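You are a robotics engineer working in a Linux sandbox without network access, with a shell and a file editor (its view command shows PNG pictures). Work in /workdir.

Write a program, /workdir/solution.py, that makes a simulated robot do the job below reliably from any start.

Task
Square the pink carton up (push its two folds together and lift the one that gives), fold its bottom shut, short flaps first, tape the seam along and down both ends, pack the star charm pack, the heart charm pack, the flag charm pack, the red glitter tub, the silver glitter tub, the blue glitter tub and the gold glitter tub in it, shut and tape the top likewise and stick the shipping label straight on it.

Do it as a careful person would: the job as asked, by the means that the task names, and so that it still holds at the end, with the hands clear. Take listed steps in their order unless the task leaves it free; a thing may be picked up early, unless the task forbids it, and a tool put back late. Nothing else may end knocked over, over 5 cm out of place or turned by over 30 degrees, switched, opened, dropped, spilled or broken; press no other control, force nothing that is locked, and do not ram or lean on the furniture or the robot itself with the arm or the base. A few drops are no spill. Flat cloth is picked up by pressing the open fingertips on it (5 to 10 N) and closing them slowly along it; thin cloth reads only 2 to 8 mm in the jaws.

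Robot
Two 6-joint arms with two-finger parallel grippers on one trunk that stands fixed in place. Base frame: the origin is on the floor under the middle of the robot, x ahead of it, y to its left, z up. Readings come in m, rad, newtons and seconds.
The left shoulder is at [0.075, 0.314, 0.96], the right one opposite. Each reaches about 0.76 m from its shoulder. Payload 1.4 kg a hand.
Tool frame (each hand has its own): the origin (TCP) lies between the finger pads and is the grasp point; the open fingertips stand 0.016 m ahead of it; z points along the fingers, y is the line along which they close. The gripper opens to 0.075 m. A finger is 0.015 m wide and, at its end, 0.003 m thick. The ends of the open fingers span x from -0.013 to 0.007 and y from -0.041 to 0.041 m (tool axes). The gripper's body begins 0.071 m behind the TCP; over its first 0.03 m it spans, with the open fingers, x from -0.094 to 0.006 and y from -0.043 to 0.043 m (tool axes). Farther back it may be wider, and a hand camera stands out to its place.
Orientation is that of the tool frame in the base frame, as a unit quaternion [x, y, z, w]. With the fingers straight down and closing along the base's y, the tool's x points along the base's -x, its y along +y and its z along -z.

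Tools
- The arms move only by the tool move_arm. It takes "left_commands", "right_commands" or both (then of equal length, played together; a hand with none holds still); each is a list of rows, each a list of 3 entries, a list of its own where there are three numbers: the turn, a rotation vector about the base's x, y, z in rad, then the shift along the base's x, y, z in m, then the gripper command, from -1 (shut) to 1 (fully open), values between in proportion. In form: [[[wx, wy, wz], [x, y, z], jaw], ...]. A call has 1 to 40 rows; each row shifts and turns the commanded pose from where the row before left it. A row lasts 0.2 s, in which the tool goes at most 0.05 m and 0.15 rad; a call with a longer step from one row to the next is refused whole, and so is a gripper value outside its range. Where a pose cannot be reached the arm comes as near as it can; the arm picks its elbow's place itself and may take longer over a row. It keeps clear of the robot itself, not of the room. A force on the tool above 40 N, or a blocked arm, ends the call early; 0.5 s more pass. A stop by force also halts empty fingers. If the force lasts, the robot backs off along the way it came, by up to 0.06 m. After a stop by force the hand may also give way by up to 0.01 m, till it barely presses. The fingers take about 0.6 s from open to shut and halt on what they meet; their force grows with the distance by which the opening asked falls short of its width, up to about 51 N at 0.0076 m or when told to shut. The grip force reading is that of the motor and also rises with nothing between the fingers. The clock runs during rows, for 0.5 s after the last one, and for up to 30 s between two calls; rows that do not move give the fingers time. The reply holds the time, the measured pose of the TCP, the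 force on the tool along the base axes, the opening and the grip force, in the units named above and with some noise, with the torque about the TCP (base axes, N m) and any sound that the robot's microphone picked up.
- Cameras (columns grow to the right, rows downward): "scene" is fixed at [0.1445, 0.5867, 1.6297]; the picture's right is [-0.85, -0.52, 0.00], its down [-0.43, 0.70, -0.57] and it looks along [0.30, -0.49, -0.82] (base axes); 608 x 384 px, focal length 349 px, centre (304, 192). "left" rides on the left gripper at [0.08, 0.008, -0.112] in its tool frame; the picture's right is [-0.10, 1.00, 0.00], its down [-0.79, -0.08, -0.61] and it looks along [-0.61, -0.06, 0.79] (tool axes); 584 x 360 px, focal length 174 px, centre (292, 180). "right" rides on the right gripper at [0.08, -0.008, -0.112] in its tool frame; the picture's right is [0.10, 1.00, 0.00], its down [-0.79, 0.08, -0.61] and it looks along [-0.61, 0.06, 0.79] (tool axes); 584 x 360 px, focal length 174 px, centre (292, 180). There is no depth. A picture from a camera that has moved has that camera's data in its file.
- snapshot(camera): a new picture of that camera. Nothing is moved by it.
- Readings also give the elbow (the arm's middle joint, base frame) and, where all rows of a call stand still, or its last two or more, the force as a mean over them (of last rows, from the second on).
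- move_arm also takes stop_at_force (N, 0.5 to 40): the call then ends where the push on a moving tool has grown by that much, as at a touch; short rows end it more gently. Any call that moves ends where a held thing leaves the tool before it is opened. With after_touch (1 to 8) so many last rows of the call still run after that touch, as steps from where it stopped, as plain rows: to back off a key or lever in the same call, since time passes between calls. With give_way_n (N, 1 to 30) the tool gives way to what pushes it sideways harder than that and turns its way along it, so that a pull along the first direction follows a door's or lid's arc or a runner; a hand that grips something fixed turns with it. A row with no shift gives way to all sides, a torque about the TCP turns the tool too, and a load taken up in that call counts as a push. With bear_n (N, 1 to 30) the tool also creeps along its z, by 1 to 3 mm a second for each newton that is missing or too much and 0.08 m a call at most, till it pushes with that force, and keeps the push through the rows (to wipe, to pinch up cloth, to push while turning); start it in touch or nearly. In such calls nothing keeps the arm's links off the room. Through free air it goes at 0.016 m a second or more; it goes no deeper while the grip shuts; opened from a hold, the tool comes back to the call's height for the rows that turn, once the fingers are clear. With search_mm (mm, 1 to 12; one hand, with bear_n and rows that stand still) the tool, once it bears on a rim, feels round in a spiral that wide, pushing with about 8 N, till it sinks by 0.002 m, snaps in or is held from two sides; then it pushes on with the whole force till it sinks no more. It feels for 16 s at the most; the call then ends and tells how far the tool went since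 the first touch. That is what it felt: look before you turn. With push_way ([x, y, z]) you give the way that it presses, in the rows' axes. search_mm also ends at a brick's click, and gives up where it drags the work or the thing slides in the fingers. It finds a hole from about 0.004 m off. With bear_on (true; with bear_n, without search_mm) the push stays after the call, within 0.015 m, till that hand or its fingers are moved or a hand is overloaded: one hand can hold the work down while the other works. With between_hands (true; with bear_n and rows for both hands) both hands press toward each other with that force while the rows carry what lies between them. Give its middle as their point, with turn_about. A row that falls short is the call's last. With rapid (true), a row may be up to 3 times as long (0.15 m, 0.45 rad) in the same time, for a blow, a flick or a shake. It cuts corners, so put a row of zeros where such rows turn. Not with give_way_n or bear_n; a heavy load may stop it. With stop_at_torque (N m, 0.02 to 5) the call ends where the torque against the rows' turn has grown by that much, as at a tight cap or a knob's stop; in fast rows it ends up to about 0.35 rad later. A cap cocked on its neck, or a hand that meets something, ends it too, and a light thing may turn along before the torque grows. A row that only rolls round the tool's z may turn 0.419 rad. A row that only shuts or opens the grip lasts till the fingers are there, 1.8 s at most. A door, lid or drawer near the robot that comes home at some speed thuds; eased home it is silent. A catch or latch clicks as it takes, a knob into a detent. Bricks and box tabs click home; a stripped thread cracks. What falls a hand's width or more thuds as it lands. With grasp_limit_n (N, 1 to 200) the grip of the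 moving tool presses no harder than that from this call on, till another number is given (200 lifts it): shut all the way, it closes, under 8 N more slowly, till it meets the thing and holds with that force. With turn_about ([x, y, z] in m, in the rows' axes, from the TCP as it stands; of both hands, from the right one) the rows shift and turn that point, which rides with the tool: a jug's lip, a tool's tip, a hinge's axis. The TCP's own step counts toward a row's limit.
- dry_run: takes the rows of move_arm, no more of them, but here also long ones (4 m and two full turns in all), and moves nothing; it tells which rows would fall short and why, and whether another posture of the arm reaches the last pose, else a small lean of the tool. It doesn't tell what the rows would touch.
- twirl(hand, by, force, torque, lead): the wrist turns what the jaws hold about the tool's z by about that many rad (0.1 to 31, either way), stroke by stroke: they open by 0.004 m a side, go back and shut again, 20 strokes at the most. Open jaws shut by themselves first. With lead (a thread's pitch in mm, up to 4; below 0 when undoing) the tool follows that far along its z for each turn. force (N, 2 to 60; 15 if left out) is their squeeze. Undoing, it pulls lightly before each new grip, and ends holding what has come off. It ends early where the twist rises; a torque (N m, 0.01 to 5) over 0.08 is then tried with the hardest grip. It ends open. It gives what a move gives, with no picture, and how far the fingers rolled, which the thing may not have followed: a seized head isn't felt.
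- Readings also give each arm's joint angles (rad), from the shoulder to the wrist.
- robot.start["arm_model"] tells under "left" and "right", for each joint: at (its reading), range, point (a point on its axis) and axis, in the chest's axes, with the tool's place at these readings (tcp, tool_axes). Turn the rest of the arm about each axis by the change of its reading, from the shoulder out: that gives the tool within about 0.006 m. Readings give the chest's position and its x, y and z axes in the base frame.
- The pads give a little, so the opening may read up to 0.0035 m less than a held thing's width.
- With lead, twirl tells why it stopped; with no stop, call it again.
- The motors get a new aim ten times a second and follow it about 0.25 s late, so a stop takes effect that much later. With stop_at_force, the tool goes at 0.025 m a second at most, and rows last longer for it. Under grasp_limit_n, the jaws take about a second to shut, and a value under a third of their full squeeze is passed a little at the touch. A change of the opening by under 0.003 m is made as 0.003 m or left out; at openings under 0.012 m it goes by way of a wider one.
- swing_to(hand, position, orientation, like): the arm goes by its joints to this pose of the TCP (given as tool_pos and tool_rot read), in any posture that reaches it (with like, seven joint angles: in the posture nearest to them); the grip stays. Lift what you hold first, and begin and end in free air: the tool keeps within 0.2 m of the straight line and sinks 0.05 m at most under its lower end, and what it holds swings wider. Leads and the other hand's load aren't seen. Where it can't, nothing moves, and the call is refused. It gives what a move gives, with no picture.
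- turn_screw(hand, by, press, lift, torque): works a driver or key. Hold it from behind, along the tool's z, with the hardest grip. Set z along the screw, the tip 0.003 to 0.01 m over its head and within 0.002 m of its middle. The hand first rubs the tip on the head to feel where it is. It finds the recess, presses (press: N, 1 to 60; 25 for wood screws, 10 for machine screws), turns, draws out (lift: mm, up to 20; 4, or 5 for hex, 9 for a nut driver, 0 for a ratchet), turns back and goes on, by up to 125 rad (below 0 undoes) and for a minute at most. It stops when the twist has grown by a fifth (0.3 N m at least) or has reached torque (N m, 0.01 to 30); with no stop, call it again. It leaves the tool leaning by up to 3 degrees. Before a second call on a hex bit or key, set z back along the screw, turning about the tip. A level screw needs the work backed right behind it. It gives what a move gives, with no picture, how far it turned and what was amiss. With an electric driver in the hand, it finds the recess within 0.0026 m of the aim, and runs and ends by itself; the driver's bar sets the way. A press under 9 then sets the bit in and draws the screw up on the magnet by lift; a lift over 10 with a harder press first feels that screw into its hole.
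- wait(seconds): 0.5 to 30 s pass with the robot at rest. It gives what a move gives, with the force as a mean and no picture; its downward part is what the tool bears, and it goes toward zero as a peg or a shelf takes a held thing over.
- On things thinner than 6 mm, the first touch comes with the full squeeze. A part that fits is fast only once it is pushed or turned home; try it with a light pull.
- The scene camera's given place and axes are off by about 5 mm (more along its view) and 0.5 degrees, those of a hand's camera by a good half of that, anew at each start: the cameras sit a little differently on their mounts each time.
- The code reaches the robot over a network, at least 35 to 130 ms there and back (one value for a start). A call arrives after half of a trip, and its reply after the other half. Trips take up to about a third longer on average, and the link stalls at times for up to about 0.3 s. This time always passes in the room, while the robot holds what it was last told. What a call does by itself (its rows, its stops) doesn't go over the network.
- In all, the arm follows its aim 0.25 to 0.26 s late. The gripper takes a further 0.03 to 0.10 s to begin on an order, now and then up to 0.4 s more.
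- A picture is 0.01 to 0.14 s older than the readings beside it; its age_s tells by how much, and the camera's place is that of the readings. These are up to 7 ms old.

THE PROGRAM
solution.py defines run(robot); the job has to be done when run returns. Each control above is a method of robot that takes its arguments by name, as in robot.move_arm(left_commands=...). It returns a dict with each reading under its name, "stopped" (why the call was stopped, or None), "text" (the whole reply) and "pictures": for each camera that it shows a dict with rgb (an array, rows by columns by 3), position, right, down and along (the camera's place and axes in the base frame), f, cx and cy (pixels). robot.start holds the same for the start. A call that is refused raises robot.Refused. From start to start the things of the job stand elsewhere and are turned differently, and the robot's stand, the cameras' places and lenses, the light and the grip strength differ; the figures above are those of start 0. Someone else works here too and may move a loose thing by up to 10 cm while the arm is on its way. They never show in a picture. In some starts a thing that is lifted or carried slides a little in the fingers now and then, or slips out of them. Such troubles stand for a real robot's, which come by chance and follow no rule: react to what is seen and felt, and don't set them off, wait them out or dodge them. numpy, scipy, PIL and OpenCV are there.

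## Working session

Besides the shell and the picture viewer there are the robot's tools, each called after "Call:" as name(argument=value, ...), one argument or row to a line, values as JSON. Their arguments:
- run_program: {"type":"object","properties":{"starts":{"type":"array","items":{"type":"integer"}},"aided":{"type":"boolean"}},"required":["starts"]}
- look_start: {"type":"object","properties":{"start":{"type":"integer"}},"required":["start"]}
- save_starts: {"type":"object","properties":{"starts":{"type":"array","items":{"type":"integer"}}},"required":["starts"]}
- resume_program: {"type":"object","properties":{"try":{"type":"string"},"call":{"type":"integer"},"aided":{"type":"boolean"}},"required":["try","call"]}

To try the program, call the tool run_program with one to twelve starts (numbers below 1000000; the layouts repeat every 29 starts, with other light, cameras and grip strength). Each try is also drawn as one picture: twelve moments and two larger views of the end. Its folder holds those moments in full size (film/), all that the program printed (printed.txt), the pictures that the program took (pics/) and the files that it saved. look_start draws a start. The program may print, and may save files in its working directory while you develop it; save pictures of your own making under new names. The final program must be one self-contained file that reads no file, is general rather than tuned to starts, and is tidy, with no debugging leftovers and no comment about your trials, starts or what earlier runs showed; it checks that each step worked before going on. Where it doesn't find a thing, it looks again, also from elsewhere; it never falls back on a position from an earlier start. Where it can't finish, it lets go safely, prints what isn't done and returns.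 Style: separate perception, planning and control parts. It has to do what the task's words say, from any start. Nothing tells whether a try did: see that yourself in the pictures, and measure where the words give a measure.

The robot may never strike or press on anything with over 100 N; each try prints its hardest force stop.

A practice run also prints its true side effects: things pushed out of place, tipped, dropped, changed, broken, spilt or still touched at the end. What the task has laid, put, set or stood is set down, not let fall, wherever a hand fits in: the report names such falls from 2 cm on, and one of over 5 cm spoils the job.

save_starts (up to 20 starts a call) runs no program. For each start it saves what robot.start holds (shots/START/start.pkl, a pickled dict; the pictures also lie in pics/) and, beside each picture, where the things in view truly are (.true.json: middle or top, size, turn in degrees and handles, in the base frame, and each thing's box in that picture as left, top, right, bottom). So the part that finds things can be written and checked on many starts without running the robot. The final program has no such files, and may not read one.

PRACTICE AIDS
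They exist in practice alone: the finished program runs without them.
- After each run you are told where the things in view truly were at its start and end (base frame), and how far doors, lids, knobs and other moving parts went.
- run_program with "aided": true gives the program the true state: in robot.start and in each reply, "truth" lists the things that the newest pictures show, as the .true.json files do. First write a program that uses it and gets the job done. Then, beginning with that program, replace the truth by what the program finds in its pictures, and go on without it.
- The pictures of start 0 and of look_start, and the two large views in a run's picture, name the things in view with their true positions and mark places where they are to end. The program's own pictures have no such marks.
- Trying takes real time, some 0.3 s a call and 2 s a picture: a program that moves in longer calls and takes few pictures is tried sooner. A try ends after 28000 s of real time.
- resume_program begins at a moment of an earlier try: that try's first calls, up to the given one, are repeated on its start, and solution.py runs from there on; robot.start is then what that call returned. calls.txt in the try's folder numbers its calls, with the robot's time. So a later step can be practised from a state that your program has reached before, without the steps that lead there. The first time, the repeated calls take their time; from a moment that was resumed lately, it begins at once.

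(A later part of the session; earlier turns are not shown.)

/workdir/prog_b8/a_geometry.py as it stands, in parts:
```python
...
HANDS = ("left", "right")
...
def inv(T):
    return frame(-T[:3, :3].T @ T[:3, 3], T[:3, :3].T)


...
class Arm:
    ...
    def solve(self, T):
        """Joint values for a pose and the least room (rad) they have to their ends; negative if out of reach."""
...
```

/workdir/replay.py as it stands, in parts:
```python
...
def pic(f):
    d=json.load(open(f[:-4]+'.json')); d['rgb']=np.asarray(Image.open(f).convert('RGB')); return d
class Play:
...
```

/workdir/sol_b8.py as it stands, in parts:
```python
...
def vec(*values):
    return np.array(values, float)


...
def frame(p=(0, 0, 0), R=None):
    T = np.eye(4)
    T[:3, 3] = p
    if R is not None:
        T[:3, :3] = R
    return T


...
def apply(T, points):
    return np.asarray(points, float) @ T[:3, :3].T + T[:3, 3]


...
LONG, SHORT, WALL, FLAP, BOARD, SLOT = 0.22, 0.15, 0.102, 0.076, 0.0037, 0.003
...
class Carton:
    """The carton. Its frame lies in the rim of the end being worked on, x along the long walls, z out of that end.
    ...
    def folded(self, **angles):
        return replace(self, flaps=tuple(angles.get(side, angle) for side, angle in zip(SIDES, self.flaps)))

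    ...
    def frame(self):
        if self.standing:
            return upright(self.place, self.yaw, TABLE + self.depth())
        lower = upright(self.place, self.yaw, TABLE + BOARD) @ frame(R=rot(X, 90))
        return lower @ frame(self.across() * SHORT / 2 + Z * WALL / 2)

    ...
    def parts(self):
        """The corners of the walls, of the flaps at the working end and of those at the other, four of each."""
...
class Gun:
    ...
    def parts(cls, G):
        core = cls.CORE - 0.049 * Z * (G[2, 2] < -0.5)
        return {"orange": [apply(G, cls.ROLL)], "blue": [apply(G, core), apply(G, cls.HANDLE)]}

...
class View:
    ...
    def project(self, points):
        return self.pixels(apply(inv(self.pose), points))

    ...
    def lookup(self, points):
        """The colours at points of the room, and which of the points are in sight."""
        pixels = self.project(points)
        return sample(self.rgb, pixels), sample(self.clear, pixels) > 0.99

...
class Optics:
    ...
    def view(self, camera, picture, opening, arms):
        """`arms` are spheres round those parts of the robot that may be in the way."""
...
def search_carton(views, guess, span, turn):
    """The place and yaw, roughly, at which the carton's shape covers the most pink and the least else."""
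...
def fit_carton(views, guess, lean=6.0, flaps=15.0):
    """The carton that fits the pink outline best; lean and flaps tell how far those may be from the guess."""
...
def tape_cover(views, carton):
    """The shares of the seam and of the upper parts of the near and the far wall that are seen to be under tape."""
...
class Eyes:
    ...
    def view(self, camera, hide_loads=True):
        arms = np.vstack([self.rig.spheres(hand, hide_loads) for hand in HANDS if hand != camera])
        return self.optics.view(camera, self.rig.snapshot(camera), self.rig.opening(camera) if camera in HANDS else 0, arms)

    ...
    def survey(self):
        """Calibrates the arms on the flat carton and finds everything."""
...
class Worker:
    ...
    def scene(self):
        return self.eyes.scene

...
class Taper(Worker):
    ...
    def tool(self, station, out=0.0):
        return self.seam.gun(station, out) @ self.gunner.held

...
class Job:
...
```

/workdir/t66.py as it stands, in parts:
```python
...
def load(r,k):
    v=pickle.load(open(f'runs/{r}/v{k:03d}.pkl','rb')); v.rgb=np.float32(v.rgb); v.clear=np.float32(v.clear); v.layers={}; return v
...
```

View /workdir/v/a.png

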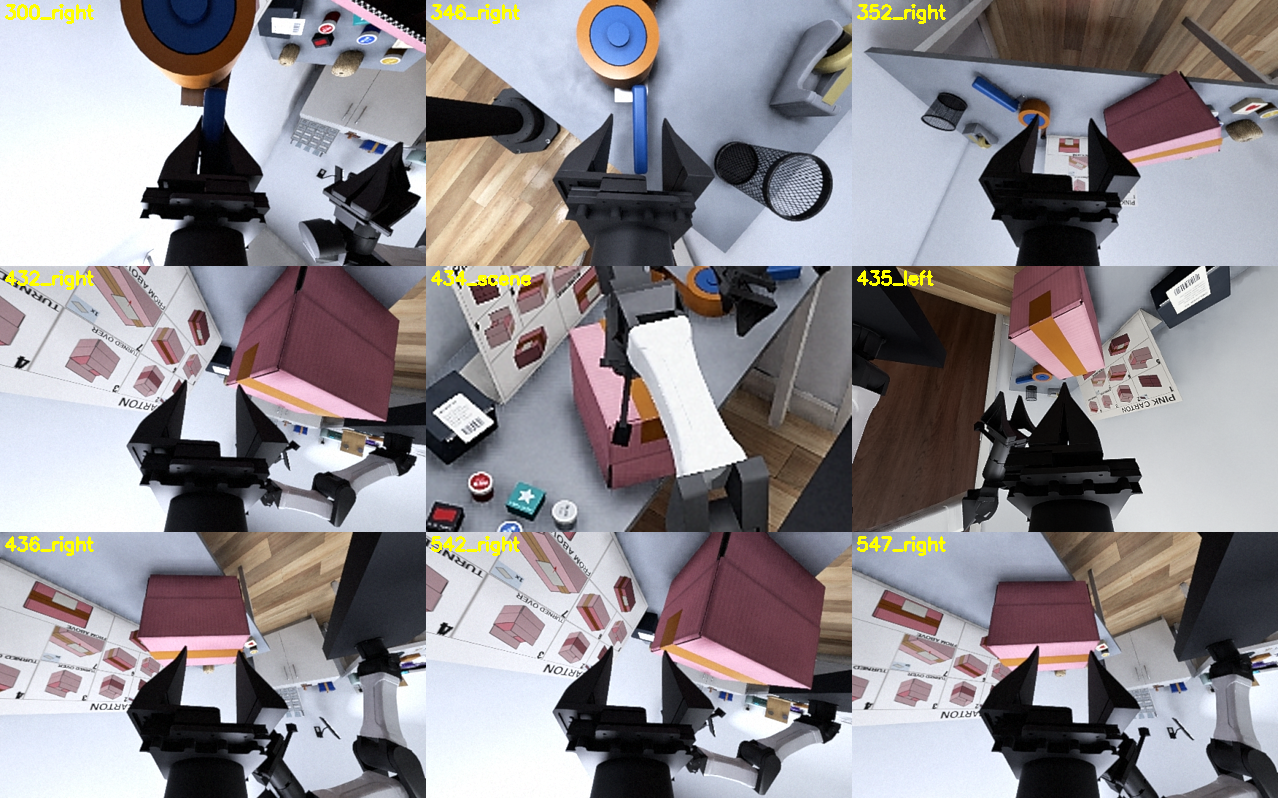

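```bash
cd /workdir; cat prog/g_rig.py; cat replay.py
```

```text
from f_poses import *
from scipy.spatial.transform import Rotation

# ---------------------------------------------------------------------------------------------------------------------
# Control: the two soft arms, moved by true poses and by the forces they are to exert
# ---------------------------------------------------------------------------------------------------------------------

NO_PUSH = np.zeros(3)
OPEN, SHUT = 1.0, -1.0


class Trouble(Exception):
    """A step did not work."""


def expect(condition, complaint):
    if not condition:
        raise Trouble(complaint)


def read_pose(reply, hand):
    return frame(reply[hand + "_tool_pos"], Rotation.from_quat(reply[hand + "_tool_rot"]).as_matrix())


def jaw_for(opening):
    return float(np.clip(opening / 0.0375 - 1, -1, 1))


class Hand:
    """What one hand is told to do: its true pose (aim), its jaw and its push; `sent` is the pose the robot holds."""

    def __init__(self, arm, bias, read, opening):
        self.arm, self.bias, self.trim = arm, bias, np.zeros(6)
        self.aim, self.sent, self.jaw, self.push = bias.true(read), read, jaw_for(opening), NO_PUSH
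        self.lapsed, self.adrift = None, True
        self.carry()

    def carry(self, load=(), weight=0.0, balance=TIP, point=TIP):
        """Declares the spheres round a load, its weight, its centre of mass and the point that pushes."""
        self.load, self.weight, self.balance, self.point = load, weight, balance, point

    def effort(self, T, push):
        """The joint torques that bear the load and exert the push."""
        if not self.weight and not push.any():
            return np.zeros(6)
        q = self.arm.solve(T)[0]
        return self.arm.torques(q, self.point, push) + self.arm.torques(q, self.balance, self.weight * Z)

    def command(self, T, push):
        """The pose to send so that the soft, offset joints come to T under that effort."""
        return self.bias.read(T, self.trim + self.effort(T, push) * (1 / Arm.STIFFNESS + Arm.FLEX))

    def steps(self, rows):
        """The rows of move_arm that lead through the given absolute rows."""
        steps, self.lapsed = [], None
        for sent, self.jaw, self.aim, self.push in rows:
            distance, angle = gap(self.sent, sent)
            sent = blend(self.sent, sent, 1 / max(1, distance / 0.0499, angle / 0.1499))
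            steps.append([rotvec(sent[:3, :3] @ self.sent[:3, :3].T).tolist(),
                          (sent[:3, 3] - self.sent[:3, 3]).tolist(), float(self.jaw)])
            self.sent = sent
        return steps

    def states(self, legs):
        """The (pose, jaw, push) after each leg; a leg is a pose, a jaw value, a push or a tuple of these."""
        states = [(self.aim, self.jaw, self.push)]
        for leg in legs if isinstance(legs, list) else [legs]:
            parts = {np.ndim(part): part for part in (leg if isinstance(leg, tuple) else [leg])}
            pose, jaw, push = states[-1]
            states.append((parts.get(2, pose), parts.get(0, jaw), parts.get(1, NO_PUSH if 2 in parts else push)))
        return states


class Rig:
    """Moves the arms and takes pictures."""

    def __init__(self, robot, biases):
        self.robot, self.now, self.heard = robot, robot.start, ""
        self.hands = {name: Hand(ARMS[name], biases[name], read_pose(self.now, name), self.opening(name)) for name in HANDS}

    def pose(self, name):
        hand = self.hands[name]
        return hand.bias.true(read_pose(self.now, name), -Arm.FLEX * hand.effort(hand.aim, hand.push))

    def aim(self, name):
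        return self.hands[name].aim

    def lag(self, name):
        return self.pose(name)[:3, 3] - self.aim(name)[:3, 3]

    def opening(self, name):
        return self.now[name + "_width"]

    def grips(self, name):
        """Tells whether something keeps the fingers wider than they are told to be."""
        return jaw_for(self.opening(name) - 0.001) > self.hands[name].jaw

    def support(self, name):
        """The force with which a hand is pushed up."""
        return self.now[name + "_contact_force"][2]

    def spheres(self, name, loaded=True):
        return spheres_at(name, self.aim(name), self.opening(name), self.hands[name].load if loaded else ())

    def set_biases(self, biases):
        for name, hand in self.hands.items():
            hand.aim, hand.bias = biases[name].true(hand.bias.read(hand.aim)), biases[name]
            hand.arm.base = hand.bias.arm.base + hand.bias.shift

    def rows(self, plans, speed, turn):
        """Rows (sent pose, jaw, aim, push) for plans with equally many legs, which the hands run in step."""
        rows = {name: [] for name in plans}
        sent = {name: self.hands[name].sent for name in plans}
        for index in range(1, len(next(iter(plans.values())))):
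            count, extra = 1, {}
            for name, states in plans.items():
                hand, (A, _, a), (B, _, b) = self.hands[name], states[index - 1], states[index]
                extra[name] = inv(hand.command(A, a)) @ sent[name]
                fine = [sent[name]] + [hand.command(blend(A, B, s), a + s * (b - a)) for s in (1 / 3, 2 / 3, 1)]
                distance, angle = 3 * np.max(list(map(gap, fine, fine[1:])), 0)
                count = max(count, distance / 0.046, angle / 0.138, *(vec(*gap(A, B)) / vec(speed, turn) / 0.2))
            count = int(np.ceil(count - 1e-6))
            for name, states in plans.items():
                (A, _, a), (B, jaw, b) = states[index - 1], states[index]
                for s in np.arange(1, count + 1) / count:
                    T, push = blend(A, B, s), a + s * (b - a)
                    sent[name] = self.hands[name].command(T, push) @ blend(extra[name], np.eye(4), s)
                    rows[name].append((sent[name], jaw, T, push))
        return rows

    def move(self, legs, speed=0.23, turn=0.69, hold=0):
        """Runs the legs given for each hand, then `hold` rows at rest; raises Trouble if the robot ends them early."""
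        plans = {name: self.hands[name].states(legs[name]) for name in legs}
        if len({len(states) for states in plans.values()}) == 1:
            rows = self.rows(plans, speed, turn)
        else:
            rows = {name: self.rows({name: states}, speed, turn)[name] for name, states in plans.items()}
        count = max(map(len, rows.values())) + hold
        self.play({name: own + own[-1:] * (count - len(own)) for name, own in rows.items()}, count)

    def play(self, rows, count):
        first = 0
        while first < count:
            for name, hand in self.hands.items():
                if name not in rows and hand.lapsed is not None:
                    rows[name] = [hand.lapsed] * count
            commands = {name + "_commands": self.hands[name].steps(rows[name][first:first + 40]) for name in rows}
            self.now = self.robot.move_arm(**commands)
            self.heard += " " + str(self.now.get("heard", ""))
            why = self.now["stopped"] or next((key for key in self.now if "out of reach" in key), "")
            if not why:
                first += 40
                continue
            harmless = "left the tool" in why and not any(len(hand.load) for hand in self.hands.values())
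            for name, hand in self.hands.items():
                if name not in rows:
                    hand.lapsed = (hand.sent, hand.jaw, hand.aim, hand.push)
                elif not harmless:
                    hand.aim, hand.push, hand.trim = self.pose(name), NO_PUSH, np.zeros(6)
                hand.sent, hand.adrift = read_pose(self.now, name), True
            if not harmless:
                raise Trouble("the arm was stopped: " + why)
            row = re.search(r"row (\d+)", why)
            first = min(first + (int(row[1]) - 1 if row else 39), count - 1)

    def correct(self, *names, gain=0.8):
        """Leans the next commands against what the joints lag behind, up to a bounded effort."""
        for name in names:
            hand = self.hands[name]
            lag = hand.arm.solve(hand.aim)[0] - hand.arm.solve(self.pose(name))[0]
            hand.trim = np.clip(hand.trim + gain * lag, -Arm.EFFORT / Arm.STIFFNESS, Arm.EFFORT / Arm.STIFFNESS)

    def relax(self, *names):
        for name in names or HANDS:
            self.hands[name].trim = np.zeros(6)

    def slacken(self):
        """Gives up every push and aim: the hands are to stay where they are."""
        for name, hand in self.hands.items():
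            hand.aim, hand.push, hand.trim, hand.lapsed = self.pose(name), NO_PUSH, np.zeros(6), None

    def track(self, legs, **pace):
        """Moves and then corrects the lag, so that a path of such moves is held under load."""
        self.move(legs, **pace)
        self.correct(*legs)

    def touch_down(self, names, depth):
        """Lowers hands in small steps, each till it is felt to bear on something; tells whether all do within a depth."""
        free = {name: self.support(name) for name in names}
        for _ in range(round(depth / 0.002)):
            self.move({name: shifted(self.aim(name), -0.002 * Z) for name in free})
            free = {name: force for name, force in free.items() if self.support(name) < force + 6}
            if not free:
                return True
        return False

    def anchor(self, name):
        """In free air, makes the pose that the robot holds known again after a stop."""
        hand = self.hands[name]
        if hand.adrift:
            sent = hand.command(hand.aim, NO_PUSH)
            try:
                self.now = self.robot.swing_to(hand=name, position=sent[:3, 3].tolist(),
                                               orientation=Rotation.from_matrix(sent[:3, :3]).as_quat().tolist())
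            except self.robot.Refused:
                return
            hand.sent, hand.lapsed, hand.adrift = sent, None, bool(self.now["stopped"])

    def travel(self, goals, solids, jaw=None):
        """Takes one or both hands to poses in free air, round the solids and each other."""
        self.relax(*goals)
        legs = {}
        for name, goal in goals.items():
            hand, other, goal = self.hands[name], OTHER[name], drawn_in(name, goal)
            expect(room(name, goal) > 0, f"the {name} hand can't reach where it has to go")
            opening = self.opening(name) if jaw is None else (jaw + 1) * 0.0375
            obstacle = self.spheres(other) if other not in goals else None
            legs[name], _ = route(name, hand.aim, goal, solids, opening, hand.load, obstacle)
            if jaw is not None:
                legs[name][0] = (legs[name][0], jaw)
        self.move(legs, hold=1)
        for name in goals:
            self.anchor(name)

    def snapshot(self, camera):
        return self.robot.snapshot(camera=camera)["pictures"][camera]
"""python3 replay.py RUN_startS ..: redo the survey from a run's pictures, store the scene as world S"""
import sys,glob,json,pickle,os
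sys.path.insert(0,'/workdir/prog')
from PIL import Image
from z_job import *
np.set_printoptions(precision=3,suppress=True,linewidth=220)
def pic(f):
    d=json.load(open(f[:-4]+'.json')); d['rgb']=np.asarray(Image.open(f).convert('RGB')); return d
class Play:
    class Refused(Exception): pass
    def __init__(s,run):
        n=int(run.split('start')[-1]); s.files=sorted(glob.glob(f'/workdir/runs/{run}/pics/*.png'))
        s.start=pickle.load(open(f'/workdir/shots/{n}/start.pkl','rb')); s.files=[f for f in s.files if '/000_' not in f]
        s.now={k:v for k,v in s.start.items() if k!='pictures'}; s.T={h:read_pose(s.now,h) for h in HANDS}
    def put(s):
        for h in HANDS: s.now[h+'_tool_pos']=s.T[h][:3,3].tolist(); s.now[h+'_tool_rot']=Rotation.from_matrix(s.T[h][:3,:3]).as_quat().tolist()
        s.now['stopped']=None; return dict(s.now)
    def move_arm(s,**k):
        for key,rows in k.items():
            h=key[:-9]
            for w,d,j in rows: s.T[h]=frame(s.T[h][:3,3]+d,matrix(w)@s.T[h][:3,:3]); s.now[h+'_width']=(j+1)*0.0375
        return s.put()
    def swing_to(s,hand,position,orientation): s.T[hand]=frame(position,Rotation.from_quat(orientation).as_matrix()); return s.put()
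    def snapshot(s,camera):
        f=s.files.pop(0); assert camera in f,(camera,f); return {'pictures':{camera:pic(f)}}
if __name__=='__main__':
    W=pickle.load(open('/workdir/worlds.pkl','rb'))
    for run in sys.argv[1:]:
        for h in HANDS: ARMS[h].base=Arm(h).base
        job=Job(Play(run)); job.eyes.survey(); sc=job.eyes.scene; n=int(run.split('start')[-1]); W[n]=sc
        print(n,sc.carton.place,round(sc.carton.yaw),'front',round(sc.front,3),'label',sc.label.place,round(sc.label.yaw),[(k.name[:4],t.place,round(t.yaw)) for k,t in sc.goods.items()],len(sc.clutter))
    pickle.dump(W,open('/workdir/worlds.pkl','wb'))
```

```bash
cd /workdir; sed -n 1,175p prog/c_sight.py; python3 - <<'E'
from PIL import Image
import numpy as np
im=np.array(Image.open('runs/072_start137/pics/432_right.png').convert('RGB'))
Image.fromarray(im[70:190,290:420]).resize((910,840),Image.NEAREST).save('v/a.png')
for y in range(104,150,5): print(y,[tuple(im[y,x]) for x in range(322,356,5)])
E
```

```text
from b_things import *

# ---------------------------------------------------------------------------------------------------------------------
# Perception: pictures, and fitting the outlines of models to them
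# ---------------------------------------------------------------------------------------------------------------------

BALL = np.array([unit(p) for p in itertools.product((-1, 0, 1), repeat=3) if any(p)])


def sample(image, pixels):
    flat = np.asarray(pixels, np.float32).reshape(-1, 2).clip(-1e4, 1e4)
    padded = np.resize(flat, (-(-len(flat) // 1024) * 1024, 2)).reshape(-1, 1024, 2)
    values = cv2.remap(image, padded[..., 0], padded[..., 1], cv2.INTER_LINEAR, borderMode=cv2.BORDER_REPLICATE)
    return values.reshape((-1,) + image.shape[2:])[:len(flat)].reshape(np.shape(pixels)[:-1] + image.shape[2:])


def balanced(rgb):
    """The picture with its colour cast taken out, judged by the grey table and walls."""
    few = rgb[::3, ::3].reshape(-1, 3)
    log = np.log(few + 4)
    red, blue = log[:, 0] - log[:, 1], log[:, 2] - log[:, 1]
    grey = (few[:, 1] > 50) & (few.max(1) < 250) & (abs(red) < 0.13) & (abs(blue) < 0.2)
    cast = vec(np.median(red[grey]), 0, np.median(blue[grey])) if grey.sum() > 300 else np.zeros(3)
    return (rgb * np.exp(-cast)).astype(np.float32)


def grid(low, high, height, step):
    """Level points in rows along x and columns along y."""
    x, y = np.meshgrid(*(np.arange(a, b, step) for a, b in zip(low, high)), indexing="ij")
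    return np.dstack([x, y, np.full_like(x, height)])


def camera_pose(picture):
    return frame(picture["position"], axes(picture["along"], x=picture["right"]))


class View:
    """A picture, the pose of the camera that took it, and which of its pixels the robot itself hides."""

    # Ranges of log(red / green) and log(blue / green), and a mix of the channels that steps across the colour's edge.
    COLOURS = {"pink": ((0.15, 0.85), (-0.06, 0.35), (1.0, -1.8, 0.8)),
               "orange": ((0.3, 1.5), (-4.0, -0.55), (0.7, 0.3, -1.0)),
               "blue": ((-4.0, -0.25), (0.3, 3.0), (-1.0, 0.0, 1.0))}

    def __init__(self, camera, picture):
        self.camera, self.given = camera, camera_pose(picture)
        self.pose = self.given
        self.rgb = cv2.GaussianBlur(balanced(np.asarray(picture["rgb"], np.float32)), (0, 0), 0.6)
        self.f, self.centre = picture["f"], vec(picture["cx"] - 0.5, picture["cy"] - 0.5)
        self.clear = np.zeros(self.rgb.shape[:2], np.float32)
        self.clear[2:-2, 2:-2] = 1
        self.layers = {}

    def pixels(self, local):
        return local[..., :2] / np.maximum(local[..., 2:], 2e-3) * self.f + self.centre

    def project(self, points):
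        return self.pixels(apply(inv(self.pose), points))

    def silhouette(self, parts):
        """The mask of convex parts, given in the camera's frame."""
        mask = np.zeros(self.rgb.shape[:2], np.uint8)
        for part in parts:
            if part[:, 2].max() > 0.01:
                hull = cv2.convexHull((self.pixels(part).clip(-2e4, 2e4) * 16).astype(np.int32))
                cv2.fillConvexPoly(mask, hull, 1, shift=4)
        return mask

    def hide(self, parts, T=np.eye(4), margin=6):
        mask = self.silhouette([apply(inv(self.pose) @ T, part) for part in parts])
        self.clear[cv2.dilate(mask, np.ones((2 * margin + 1,) * 2, np.uint8)) > 0] = 0

    def hide_balls(self, spheres):
        self.hide([ball[:3] + ball[3] * BALL for ball in spheres if apply(inv(self.pose), ball[:3])[2] > ball[3]], margin=1)

    def without(self, parts):
        """A copy in which some convex parts hide what lies behind them."""
        other = copy.copy(self)
        other.clear = self.clear.copy()
        other.hide(parts, margin=2)
        return other

    def above_row(self, row):
        """A copy in which all that lies above a row is in sight."""
        other = copy.copy(self)
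        other.clear = np.zeros_like(self.clear)
        other.clear[2:row, 2:-2] = 1
        return other

    def lookup(self, points):
        """The colours at points of the room, and which of the points are in sight."""
        pixels = self.project(points)
        return sample(self.rgb, pixels), sample(self.clear, pixels) > 0.99

    def table_grey(self):
        rgb, seen = self.lookup(grid((0.3, -0.7), (0.75, 0.4), TABLE, 0.01))
        grey = seen & (rgb.min(2) > 0.85 * rgb.max(2)) & (rgb.min(2) > 60)
        return np.median(rgb[grey]) if grey.sum() > 20 else 160.0

    def edges(self):
        if "edges" not in self.layers:
            green = np.log(self.rgb[..., 1] + 20)
            slope = np.hypot(cv2.Sobel(green, -1, 1, 0), cv2.Sobel(green, -1, 0, 1)) / 8
            self.layers["edges"] = cv2.GaussianBlur(np.float32(ramp(slope, 0.015, 0.1)), (0, 0), 1.0)
        return self.layers["edges"]

    def layer(self, colour):
        """Where a colour is, and a measure of it that changes linearly across an edge."""
        if colour == "black":
            light = self.rgb.mean(2)
            return np.float32(light < 0.45 * np.percentile(light[::4, ::4], 80)), -light
        if colour == "lit pink":
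            mask, amount = self.layer("pink")
            red = self.rgb[..., 0]
            return mask * (red > 0.78 * cv2.dilate(red * mask, np.ones((9, 9), np.uint8))), red + 0.5 * amount
        if colour == "deep blue":
            mask, amount = self.layer("blue")
            return mask * (amount > 0.5 * cv2.dilate(amount, np.ones((15, 15), np.uint8))), self.rgb[..., 2].copy()
        if colour not in self.layers:
            (red_low, red_high), (blue_low, blue_high), mix = self.COLOURS[colour]
            log = np.log(self.rgb + 4)
            red, blue = log[..., 0] - log[..., 1], log[..., 2] - log[..., 1]
            mask = (red > red_low) & (red < red_high) & (blue > blue_low) & (blue < blue_high) & (self.rgb.max(2) > 28)
            self.layers[colour] = mask.astype(np.float32), self.rgb @ np.float32(mix)
        return self.layers[colour]


def ramp(value, low, high):
    return np.clip((value - low) / (high - low), 0, 1)


class Plan:
    """What several views show at one height, seen from straight above, and how much of each colour is where."""

    def __init__(self, views, low, high, height, step):
        self.points, self.step = grid(low, high, height, step), step
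        total, weights = np.full(self.points.shape, 1e-6), np.full(self.points.shape[:2], 1e-6)
        for view in views:
            rgb, seen = view.lookup(self.points)
            ray = view.pose[:3, 3] - self.points
            weight = seen * (ray[..., 2].clip(0) / (ray * ray).sum(2)) ** 3
            total += rgb * (weight / view.table_grey())[..., None]
            weights += weight
        self.seen, self.rgb = weights > 0.002, np.float32(total / weights[..., None])
        log = np.log(self.rgb + 0.03)
        red, blue, light = log[..., 0] - log[..., 1], log[..., 2] - log[..., 1], self.rgb.mean(2)
        around = cv2.medianBlur(np.uint8(100 * light.clip(0.75, 1.2)), 2 * round(0.05 / step) + 1) / 100
        ridge = cv2.morphologyEx(np.log(light + 0.03), cv2.MORPH_TOPHAT, np.ones((2 * round(0.004 / step) + 1,) * 2))
        light, tint = light / around, np.hypot(red, blue)
        slopes = [cv2.Sobel(cv2.GaussianBlur(np.log(self.rgb + 0.15), (0, 0), 0.001 / step), -1, *way) / (8 * step)
                  for way in ((1, 0), (0, 1))]
        self.layers = {
            "edge": ramp(np.linalg.norm(np.dstack(slopes), axis=2), 20, 120),
            "teal": ramp(red, -0.1, -0.3) * ramp(abs(blue), 0.35, 0.2) * ramp(light, 0.3, 0.5),
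            "red": ramp(red, 0.25, 0.6) * ramp(abs(blue), 0.6, 0.35) * ramp(self.rgb[..., 0], 0.4, 0.6),
            "blue": ramp(blue, 0.1, 0.3) * ramp(red, -0.05, -0.2) * ramp(self.rgb[..., 2], 0.25, 0.4),
            "yellow": ramp(blue, -0.15, -0.45) * ramp(red, 0.42, 0.32) * ramp(light, 0.4, 0.6),
            "cream": ramp(blue, -0.03, -0.09) * ramp(tint, 0.45, 0.3) * ramp(light, 0.95, 1.15),
            "white": ramp(tint, 0.3, 0.15) * ramp(light, 1.0, 1.25),
            "pale": ramp(light, 0.9, 1.2),
            "grey": ramp(tint, 0.25, 0.12) * ramp(light, 0.55, 0.75),
            "rim": ramp(ridge, 0.02, 0.1),
            "charcoal": ramp(light, 0.9, 0.6) * ramp(light, 0.1, 0.22) * ramp(red, 0.7, 0.4),
            "wood": ramp(red - blue, 0.25, 0.45) * ramp(blue, -0.1, -0.2),
            "odd": np.maximum(ramp(abs(light - 0.83), 0.3, 0.4), ramp(tint, 0.14, 0.22)),
            "table": ramp(tint, 0.22, 0.14) * ramp(red - blue, 0.09, 0.04) * ramp(light, 0.45, 0.6)}

    def layer(self, name):
        values = 1 - self.layers[name[4:]] if name.startswith("not ") else self.layers[name]
        return np.float32(values * self.seen)

    def match(self, zones, shape, yaws, taken=()):
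        """The place and yaw at which rings of given colours fit best, and the score, from 0 to 1.

        A zone is (inner size, outer size, colour); shape(u, v) is the size of the ring that a point lies on.
104 [(np.uint8(161), np.uint8(170), np.uint8(191)), (np.uint8(125), np.uint8(100), np.uint8(114)), (np.uint8(142), np.uint8(87), np.uint8(103)), (np.uint8(135), np.uint8(81), np.uint8(97)), (np.uint8(132), np.uint8(77), np.uint8(94)), (np.uint8(128), np.uint8(77), np.uint8(93)), (np.uint8(115), np.uint8(65), np.uint8(69))]
109 [(np.uint8(139), np.uint8(145), np.uint8(166)), (np.uint8(136), np.uint8(81), np.uint8(100)), (np.uint8(138), np.uint8(83), np.uint8(99)), (np.uint8(130), np.uint8(76), np.uint8(91)), (np.uint8(128), np.uint8(76), np.uint8(88)), (np.uint8(98), np.uint8(52), np.uint8(33)), (np.uint8(88), np.uint8(43), np.uint8(20))]
114 [(np.uint8(101), np.uint8(90), np.uint8(105)), (np.uint8(138), np.uint8(83), np.uint8(98)), (np.uint8(132), np.uint8(77), np.uint8(93)), (np.uint8(128), np.uint8(77), np.uint8(83)), (np.uint8(101), np.uint8(57), np.uint8(28)), (np.uint8(103), np.uint8(58), np.uint8(23)), (np.uint8(114), np.uint8(66), np.uint8(64))]
119 [(np.uint8(125), np.uint8(81), np.uint8(95)), (np.uint8(139), np.uint8(84), np.uint8(99)), (np.uint8(133), np.uint8(81), np.uint8(90)), (np.uint8(104), np.uint8(59), np.uint8(27)), (np.uint8(100), np.uint8(56), np.uint8(24)), (np.uint8(100), np.uint8(54), np.uint8(20)), (np.uint8(131), np.uint8(80), np.uint8(90))]
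124 [(np.uint8(141), np.uint8(84), np.uint8(102)), (np.uint8(137), np.uint8(79), np.uint8(95)), (np.uint8(115), np.uint8(64), np.uint8(59)), (np.uint8(104), np.uint8(60), np.uint8(28)), (np.uint8(101), np.uint8(56), np.uint8(20)), (np.uint8(101), np.uint8(52), np.uint8(25)), (np.uint8(127), np.uint8(73), np.uint8(89))]
129 [(np.uint8(135), np.uint8(78), np.uint8(93)), (np.uint8(138), np.uint8(81), np.uint8(99)), (np.uint8(107), np.uint8(63), np.uint8(38)), (np.uint8(109), np.uint8(63), np.uint8(31)), (np.uint8(104), np.uint8(58), np.uint8(26)), (np.uint8(99), np.uint8(53), np.uint8(38)), (np.uint8(126), np.uint8(74), np.uint8(88))]
134 [(np.uint8(133), np.uint8(76), np.uint8(94)), (np.uint8(135), np.uint8(79), np.uint8(95)), (np.uint8(107), np.uint8(62), np.uint8(32)), (np.uint8(106), np.uint8(62), np.uint8(30)), (np.uint8(102), np.uint8(57), np.uint8(26)), (np.uint8(123), np.uint8(73), np.uint8(77)), (np.uint8(118), np.uint8(67), np.uint8(82))]
139 [(np.uint8(134), np.uint8(79), np.uint8(96)), (np.uint8(123), np.uint8(73), np.uint8(71)), (np.uint8(105), np.uint8(60), np.uint8(32)), (np.uint8(105), np.uint8(63), np.uint8(29)), (np.uint8(103), np.uint8(58), np.uint8(28)), (np.uint8(126), np.uint8(74), np.uint8(89)), (np.uint8(119), np.uint8(72), np.uint8(87))]
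144 [(np.uint8(137), np.uint8(80), np.uint8(100)), (np.uint8(110), np.uint8(67), np.uint8(45)), (np.uint8(107), np.uint8(64), np.uint8(33)), (np.uint8(107), np.uint8(63), np.uint8(30)), (np.uint8(103), np.uint8(59), np.uint8(34)), (np.uint8(114), np.uint8(63), np.uint8(79)), (np.uint8(177), np.uint8(121), np.uint8(144))]
149 [(np.uint8(137), np.uint8(83), np.uint8(99)), (np.uint8(107), np.uint8(62), np.uint8(31)), (np.uint8(109), np.uint8(67), np.uint8(36)), (np.uint8(104), np.uint8(59), np.uint8(29)), (np.uint8(166), np.uint8(119), np.uint8(122)), (np.uint8(216), np.uint8(164), np.uint8(187)), (np.uint8(99), np.uint8(58), np.uint8(79))]
```

View /workdir/v/a.png

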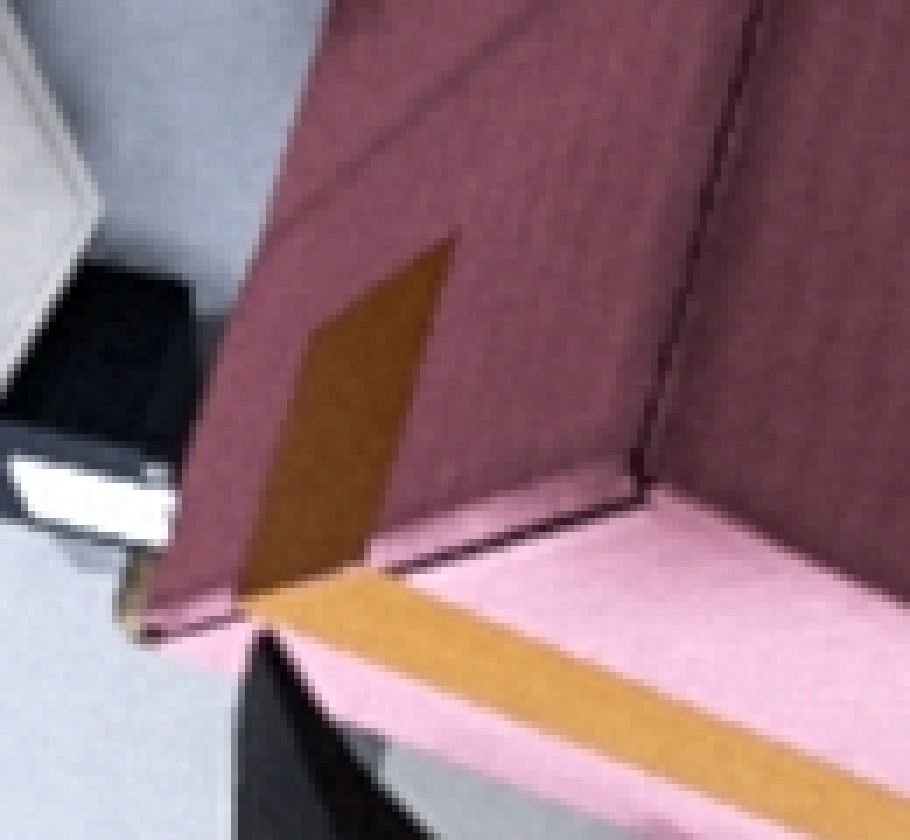

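Call:
save_starts(
  starts=[137,142,128,131],
)

```text
shots/137: start.pkl, pics/000_scene.true.json, pics/000_right.true.json, pics/000_left.true.json
shots/142: start.pkl, pics/000_scene.true.json, pics/000_right.true.json, pics/000_left.true.json
shots/128: start.pkl, pics/000_scene.true.json, pics/000_right.true.json, pics/000_left.true.json
shots/131: start.pkl, pics/000_scene.true.json, pics/000_right.true.json, pics/000_left.true.json
```

```bash
cd /workdir; cat > t80.py <<'E'
from replay import *
run='072_start137'
job=Job(Play(run)); job.eyes.survey(); op=job.eyes.optics
def V(n,op_=0.075):
    cam=n.split('_')[1]; return op.view(cam,pic(f'runs/{run}/pics/{n}.png'),op_,np.zeros((0,4)))
for far,names in (('432_right',('434_scene','435_left','436_right')),('542_right',('545_scene','546_left','547_right'))):
    vs=[V(n,0 if 'left' in n else 0.075) for n in names]
    g=Carton(vec(0.49,-0.15),-40.0,0.0).folded(near=90,far=90,left=90,right=90) if 0 else replace(job.eyes.scene.carton,place=vec(0.49,-0.15),yaw=-40.0,lean=0.0,standing=True,flaps=(90,90,90,90))
    c,fit=fit_carton(vs,search_carton(vs,g,0.06,15),2,2); print(c,fit.agreement)
    f=V(far)
    print(tape_cover([f,*vs],c),[np.round(tape_cover([v],c),2) for v in (f,*vs)])
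    seam=[(x,y,BOARD/2) for x in np.linspace(-0.1,0.1,5) for y in (0,)]
    for v in (f,*vs):
        rgb,_=v.lookup(apply(c.frame(),seam)); l=np.log(rgb+4); print(v.camera,rgb.round(),(l[:,0]-l[:,1]).round(2),(l[:,2]-l[:,1]).round(2))
E
python3 t80.py
```

```text
Carton(place=array([ 0.495, -0.142]), yaw=np.float64(-38.822170756917224), lean=np.float64(-0.36317181545070953), standing=True, floored=False, flaps=(np.float64(89.48287808448242), np.float64(90.04604181779307), np.float64(89.99578277304514), np.float64(89.9950863293103))) 0.40797546012269936
[np.float64(0.9761904761904762), np.float64(1.0), np.float64(0.0)] [array([0.29, 1.  , 0.  ]), array([0.29, 1.  , 1.  ]), array([0.98, 1.  , 1.  ]), array([0., 1., 1.])]
right [[229. 180. 128.]
 [224. 169. 110.]
 [222. 161.  95.]
 [224. 163.  90.]
 [225. 161.  87.]] [0.24 0.27 0.31 0.31 0.33] [-0.33 -0.42 -0.52 -0.57 -0.6 ]
scene [[175. 110.  49.]
 [185. 117.  48.]
 [164. 164. 166.]
 [ 16.  16.  18.]
 [ 56.  58.  60.]] [ 0.46  0.44 -0.   -0.   -0.03] [-0.76 -0.84  0.01  0.08  0.02]
left [[175. 105.  39.]
 [181. 110.  42.]
 [193. 123.  46.]
 [198. 130.  51.]
 [191. 134.  71.]] [0.49 0.48 0.44 0.41 0.35] [-0.94 -0.92 -0.93 -0.89 -0.61]
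right [[194. 200. 206.]
 [107.  58.  64.]
 [107.  57.  66.]
 [107.  59.  65.]
 [110.  61.  68.]] [-0.03  0.57  0.6   0.57  0.55] [0.03 0.08 0.13 0.1  0.1 ]
Carton(place=array([ 0.498, -0.145]), yaw=np.float64(-38.39762572766449), lean=np.float64(0.5025417095884223), standing=True, floored=False, flaps=(np.float64(89.45146475915348), np.float64(90.0230150349872), np.float64(89.99065047597192), np.float64(89.99890323470481))) 0.39751552795031053
[np.float64(0.9761904761904762), np.float64(1.0), np.float64(0.0)] [array([0., 1., 0.]), array([0.17, 1.  , 1.  ]), array([0.98, 1.  , 1.  ]), array([0., 1., 1.])]
right [[238. 187. 159.]
 [232. 179. 143.]
 [229. 171. 132.]
 [231. 170. 129.]
 [231. 170. 121.]] [0.24 0.26 0.29 0.3  0.3 ] [-0.16 -0.22 -0.25 -0.27 -0.33]
scene [[169. 108.  55.]
 [175. 120.  69.]
 [190. 189. 192.]
 [ 36.  37.  38.]
 [ 55.  55.  58.]] [ 0.43  0.36  0.   -0.01 -0.01] [-0.64 -0.53  0.01  0.03  0.04]
left [[183. 110.  40.]
 [191. 117.  44.]
 [200. 126.  46.]
 [206. 135.  52.]
 [198. 143.  85.]] [0.5  0.48 0.45 0.41 0.32] [-0.94 -0.92 -0.95 -0.91 -0.5 ]
right [[186. 190. 194.]
 [110.  60.  66.]
 [105.  57.  64.]
 [110.  63.  69.]
 [108.  60.  68.]] [-0.02  0.57  0.59  0.54  0.56] [0.02 0.09 0.12 0.1  0.12]
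```

```bash
cd /workdir; cat >> t80.py <<'E'
T=[]
for v in (f,*vs):
    im=cv2.resize(v.rgb.clip(0,255).astype(np.uint8),None,fx=2,fy=2)
    for part in c.parts():
        cv2.polylines(im,[cv2.convexHull((v.project(part)*2).astype(np.int32))],True,(0,255,0),1)
    for end in (-1,1):
        for p in v.project(apply(c.frame(),[(end*(LONG/2+BOARD),0,-z) for z in np.linspace(0.008,0.032,7)])): cv2.circle(im,(int(p[0]*2),int(p[1]*2)),2,(0,255,255),-1)
    cc=(v.project(np.vstack(c.parts())).mean(0)*2).astype(int); x=np.clip(cc[0]-320,0,im.shape[1]-640); y=np.clip(cc[1]-240,0,im.shape[0]-480)
    T.append(im[y:y+480,x:x+640])
Image.fromarray(np.vstack([np.hstack(T[:2]),np.hstack(T[2:])])).save('v/a.png')
E
python3 t80.py >/dev/null
```

```text
(no output)
```

View /workdir/v/a.png

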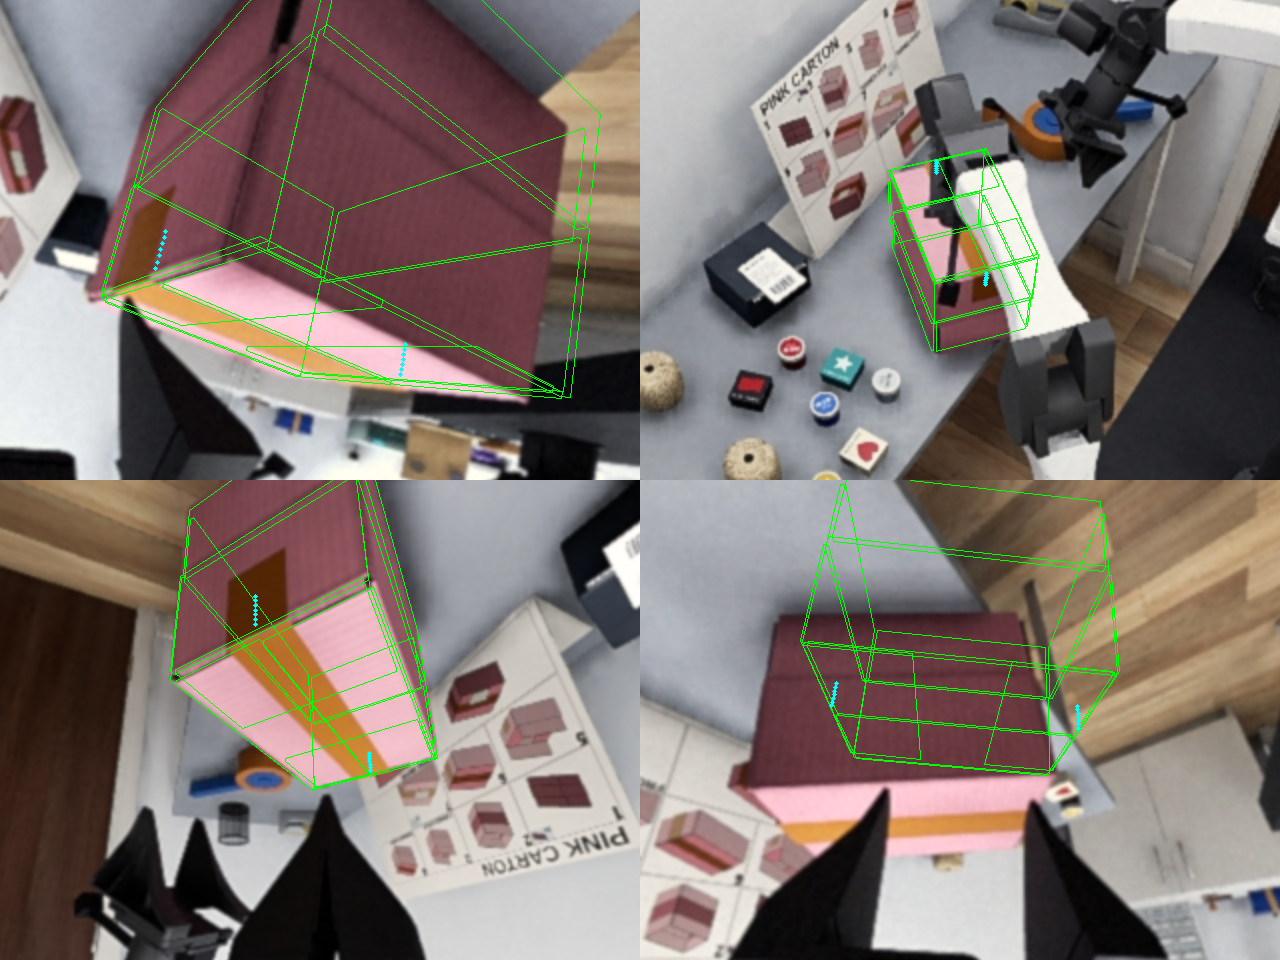

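```bash
cd /workdir; cat > t81.py <<'E'
from replay import *
run='072_start137'
job=Job(Play(run)); job.eyes.survey(); op=job.eyes.optics
print({h:(np.degrees(op.biases[h].offsets).round(1),op.biases[h].shift) for h in HANDS})
def V(n,op_=0.075):
    cam=n.split('_')[1]; return op.view(cam,pic(f'runs/{run}/pics/{n}.png'),op_,np.zeros((0,4)))
T=[]
for names in (('271_scene','272_left','273_right'),('350_scene','351_left','352_right'),('354_scene','355_left','356_right'),('434_scene','435_left','436_right'),('439_scene','440_left','441_right'),('443_scene','444_left','445_right')):
    vs=[V(n,0 if 'left' in n else 0.075) for n in names]
    g=replace(job.eyes.scene.carton,place=vec(0.49,-0.15),yaw=-40.0,lean=0.0,standing=True,flaps=(90,90,90,90))
    c,fit=fit_carton(vs[:2],search_carton(vs[:2],g,0.06,15),2,2)
    v=vs[2]; tool=v.given@inv(op.given['right']); q,r=op.biases['right'].arm.solve(tool)
    print(names[2],c.place,round(c.yaw),round(fit.agreement,2),q,round(r,2),tool[:3,3],json.load(open(f'runs/{run}/pics/{names[2]}.json')).get('age_s'))
    im=v.rgb.clip(0,255).astype(np.uint8).copy()
    for part in c.parts(): cv2.polylines(im,[cv2.convexHull((v.project(part)).astype(np.int32))],True,(0,255,0),1)
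    T.append(im)
Image.fromarray(np.vstack([np.hstack(T[i:i+2]) for i in (0,2,4)])).save('v/a.png')
E
python3 t81.py; cat prog/a_geometry.py | sed -n 120,240p
```

```text
{'left': (array([-0.7,  1. , -0.1,  0.4, -3.2, -1.9]), array([0.005, 0.003, 0.004])), 'right': (array([ 0.3,  0.1,  0.2, -8.1,  1.6,  0.3]), array([-0.035,  0.002,  0.006]))}
273_right [ 0.495 -0.165] -42 0.56 [-0.007  0.03   1.505  1.244  1.157 -0.601] 0.29 [ 0.381 -0.258  1.059] 0.022
352_right [ 0.493 -0.143] -39 0.86 [-0.446 -0.032  1.876  1.109  1.387 -0.412] 0.43 [ 0.309 -0.404  0.972] 0.049
356_right [ 0.493 -0.141] -39 0.64 [-0.     0.161  1.362  1.318  1.096 -0.765] 0.22 [ 0.404 -0.251  1.058] 0.029
436_right [ 0.496 -0.142] -39 0.66 [-0.011  0.16   1.389  1.291  1.075 -0.788] 0.25 [ 0.407 -0.252  1.052] 0.048
441_right [ 0.495 -0.145] -39 0.86 [-0.441 -0.029  1.868  1.124  1.391 -0.419] 0.41 [ 0.307 -0.403  0.973] 0.037
445_right [ 0.496 -0.142] -39 0.64 [-0.013  0.179  1.349  1.32   1.09  -0.776] 0.22 [ 0.408 -0.255  1.055] 0.036


def drum(centre, radius, low, high, corners=24):
    around = np.linspace(0, 360, corners, endpoint=False)
    return np.array([(centre[0] + radius * cos(a), centre[1] + radius * sin(a), z) for z in (low, high) for a in around])


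class Arm:
    """Closed-form kinematics of one arm; joint values as the robot reads them, without the fixed third."""

    LOW = vec(-2.583, -1.536, 0.035, -1.536, 0.035, -2.059)
    HIGH = vec(3.019, 2.059, 3.054, 1.536, 3.107, 2.059)
    UPPER, FORE, FORE_TILT = 0.264, np.hypot(0.245, 0.06), np.arctan2(0.06, 0.245)
    WRIST, TCP = 0.074, vec(0.044, 0.0, 0.1663)
    STIFFNESS = vec(320, 320, 320, 16, 14, 10.5)
    FLEX = vec(0, 0, 0, 0.009, 0.011, 0.018)
    EFFORT = vec(7, 7, 7, 2.2, 1.8, 0.8)
    AHEAD = np.array([[0.0, 0, 1], [0, 1, 0], [-1, 0, 0]])

    def __init__(self, hand):
        self.sign = -SIDE[hand]
        self.base = vec(0.06, 0.3 * SIDE[hand], 0.96)

    def links(self, q):
        """Shoulder, elbow, wrist pitch and wrist centre points, and the tool's pose."""
        R = matrix(Z * self.sign * q[0])
        shoulder = self.base + R @ (0.02 * X)
        R = R @ matrix(Y * q[1])
        elbow = shoulder + R @ (self.UPPER * Z)
        R = R @ matrix(Y * (q[2] - np.pi / 2))
        pitch = elbow + R @ vec(0.245, 0, 0.06)
        R = R @ matrix(Y * q[3])
        centre = pitch + R @ (self.WRIST * X)
        R = R @ matrix(Z * self.sign * (np.pi / 2 - q[4])) @ matrix(X * self.sign * q[5]) @ self.AHEAD
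        return shoulder, elbow, pitch, centre, frame(centre + R @ self.TCP, R)

    def pose(self, q):
        return self.links(q)[-1]

    def outreach(self, q):
        """How far the wrist is in front of the first joint's axis, over which that joint would have to spin round."""
        return (self.links(q)[3] - self.base) @ vec(np.cos(q[0]), np.sin(self.sign * q[0]), 0)

    def jacobian(self, q):
        shoulder, elbow, pitch, centre, T = self.links(q)
        level = vec(-np.sin(self.sign * q[0]), np.cos(q[0]), 0)
        wrist = np.cross(level, unit(centre - pitch))
        pivots = np.array([self.base, shoulder, elbow, pitch, centre, centre])
        turns = np.array([self.sign * Z, level, level, level, self.sign * wrist, self.sign * T[:3, 2]])
        return np.hstack([np.cross(turns, T[:3, 3] - pivots), turns]).T

    def torques(self, q, point, force):
        """The joint torques of a force at a point of the tool."""
        return self.jacobian(q).T @ np.r_[force, np.cross(self.pose(q)[:3, :3] @ point, force)]

    def sag(self, q):
        """How far the wrist bends under the hand's own weight, unseen by the motors."""
        return self.FLEX * self.torques(q, vec(-0.03, 0, -0.09), -9.5 * Z)

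    def solve(self, T):
        """Joint values for a pose and the least room (rad) they have to their ends; negative if out of reach."""
        R = T[:3, :3]
        w = T[:3, 3] - R @ self.TCP - self.base
        heading = np.arctan2(w[1], w[0])
        M = matrix(-heading * Z) @ R @ self.AHEAD.T
        pitch = np.arctan2(-M[2, 0], M[0, 0])
        yaw = np.arcsin(min(1.0, max(-1.0, M[1, 0])))
        roll = np.arctan2(-M[1, 2], M[1, 1])
        if pitch < -np.pi / 2:
            pitch += 2 * np.pi
        r = np.hypot(w[0], w[1]) - 0.02 - self.WRIST * np.cos(pitch)
        h = w[2] + self.WRIST * np.sin(pitch)
        cosine = (r * r + h * h - self.UPPER ** 2 - self.FORE ** 2) / (2 * self.UPPER * self.FORE)
        bend = np.arccos(min(1.0, max(-1.0, cosine)))
        q2 = np.arctan2(r, h) - np.arctan2(self.FORE * np.sin(bend), self.UPPER + self.FORE * np.cos(bend))
        q3 = bend + self.FORE_TILT
        q = vec(self.sign * heading, q2, q3, pitch - q2 - q3 + np.pi / 2, np.pi / 2 - self.sign * yaw, self.sign * roll)
        room = min((q - self.LOW).min(), (self.HIGH - q).min(), bend - 0.1)
        return q, (room if cosine < 1 else 0.9 - cosine)

    def attainable(self, T):
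        """The pose itself if it is within reach, else a near one that is: its turn gives way sooner than its place."""
        q, room = self.solve(T)
        if room > 0.02:
            return T
        low, high, weights = self.LOW + 0.02, self.HIGH - 0.02, vec(1, 1, 1, 0.06, 0.06, 0.06)
        low[2] = self.FORE_TILT + 0.14
        for _ in range(3):
            q = q.clip(low, high)
            here = self.pose(q)
            miss = np.r_[T[:3, 3] - here[:3, 3], rotvec(T[:3, :3] @ here[:3, :3].T)]
            bounds = np.maximum(low - q, -0.1), np.minimum(high - q, 0.1)
            q = q + lsq_linear(weights[:, None] * self.jacobian(q), weights * miss, bounds, method="bvls").x
        return self.pose(q)

    def displaced(self, T, change):
        """The pose that the tool has when the joints differ by this much from those that give T."""
        q = self.solve(T)[0]
        return self.pose(q + change) @ inv(self.pose(q)) @ T


# The arms as they are planned with: calibration moves their bases to where they truly are.
ARMS = {hand: Arm(hand) for hand in HANDS}


@dataclass
class Bias:
    """How the truth differs from an arm's readings: joint offsets, a shift, and the camera's place on the tool."""

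    arm: Arm
    mount: np.ndarray
    offsets: np.ndarray
    shift: np.ndarray

    def true(self, read, change=0.0):
        q = self.arm.solve(read)[0]
        return shifted(self.arm.displaced(read, self.offsets + self.arm.sag(q) + change), self.shift)

    def read(self, true, change=0.0):
        T = shifted(true, -self.shift)
        return self.arm.attainable(self.arm.displaced(T, change - self.offsets - self.arm.sag(self.arm.solve(T)[0])))
```

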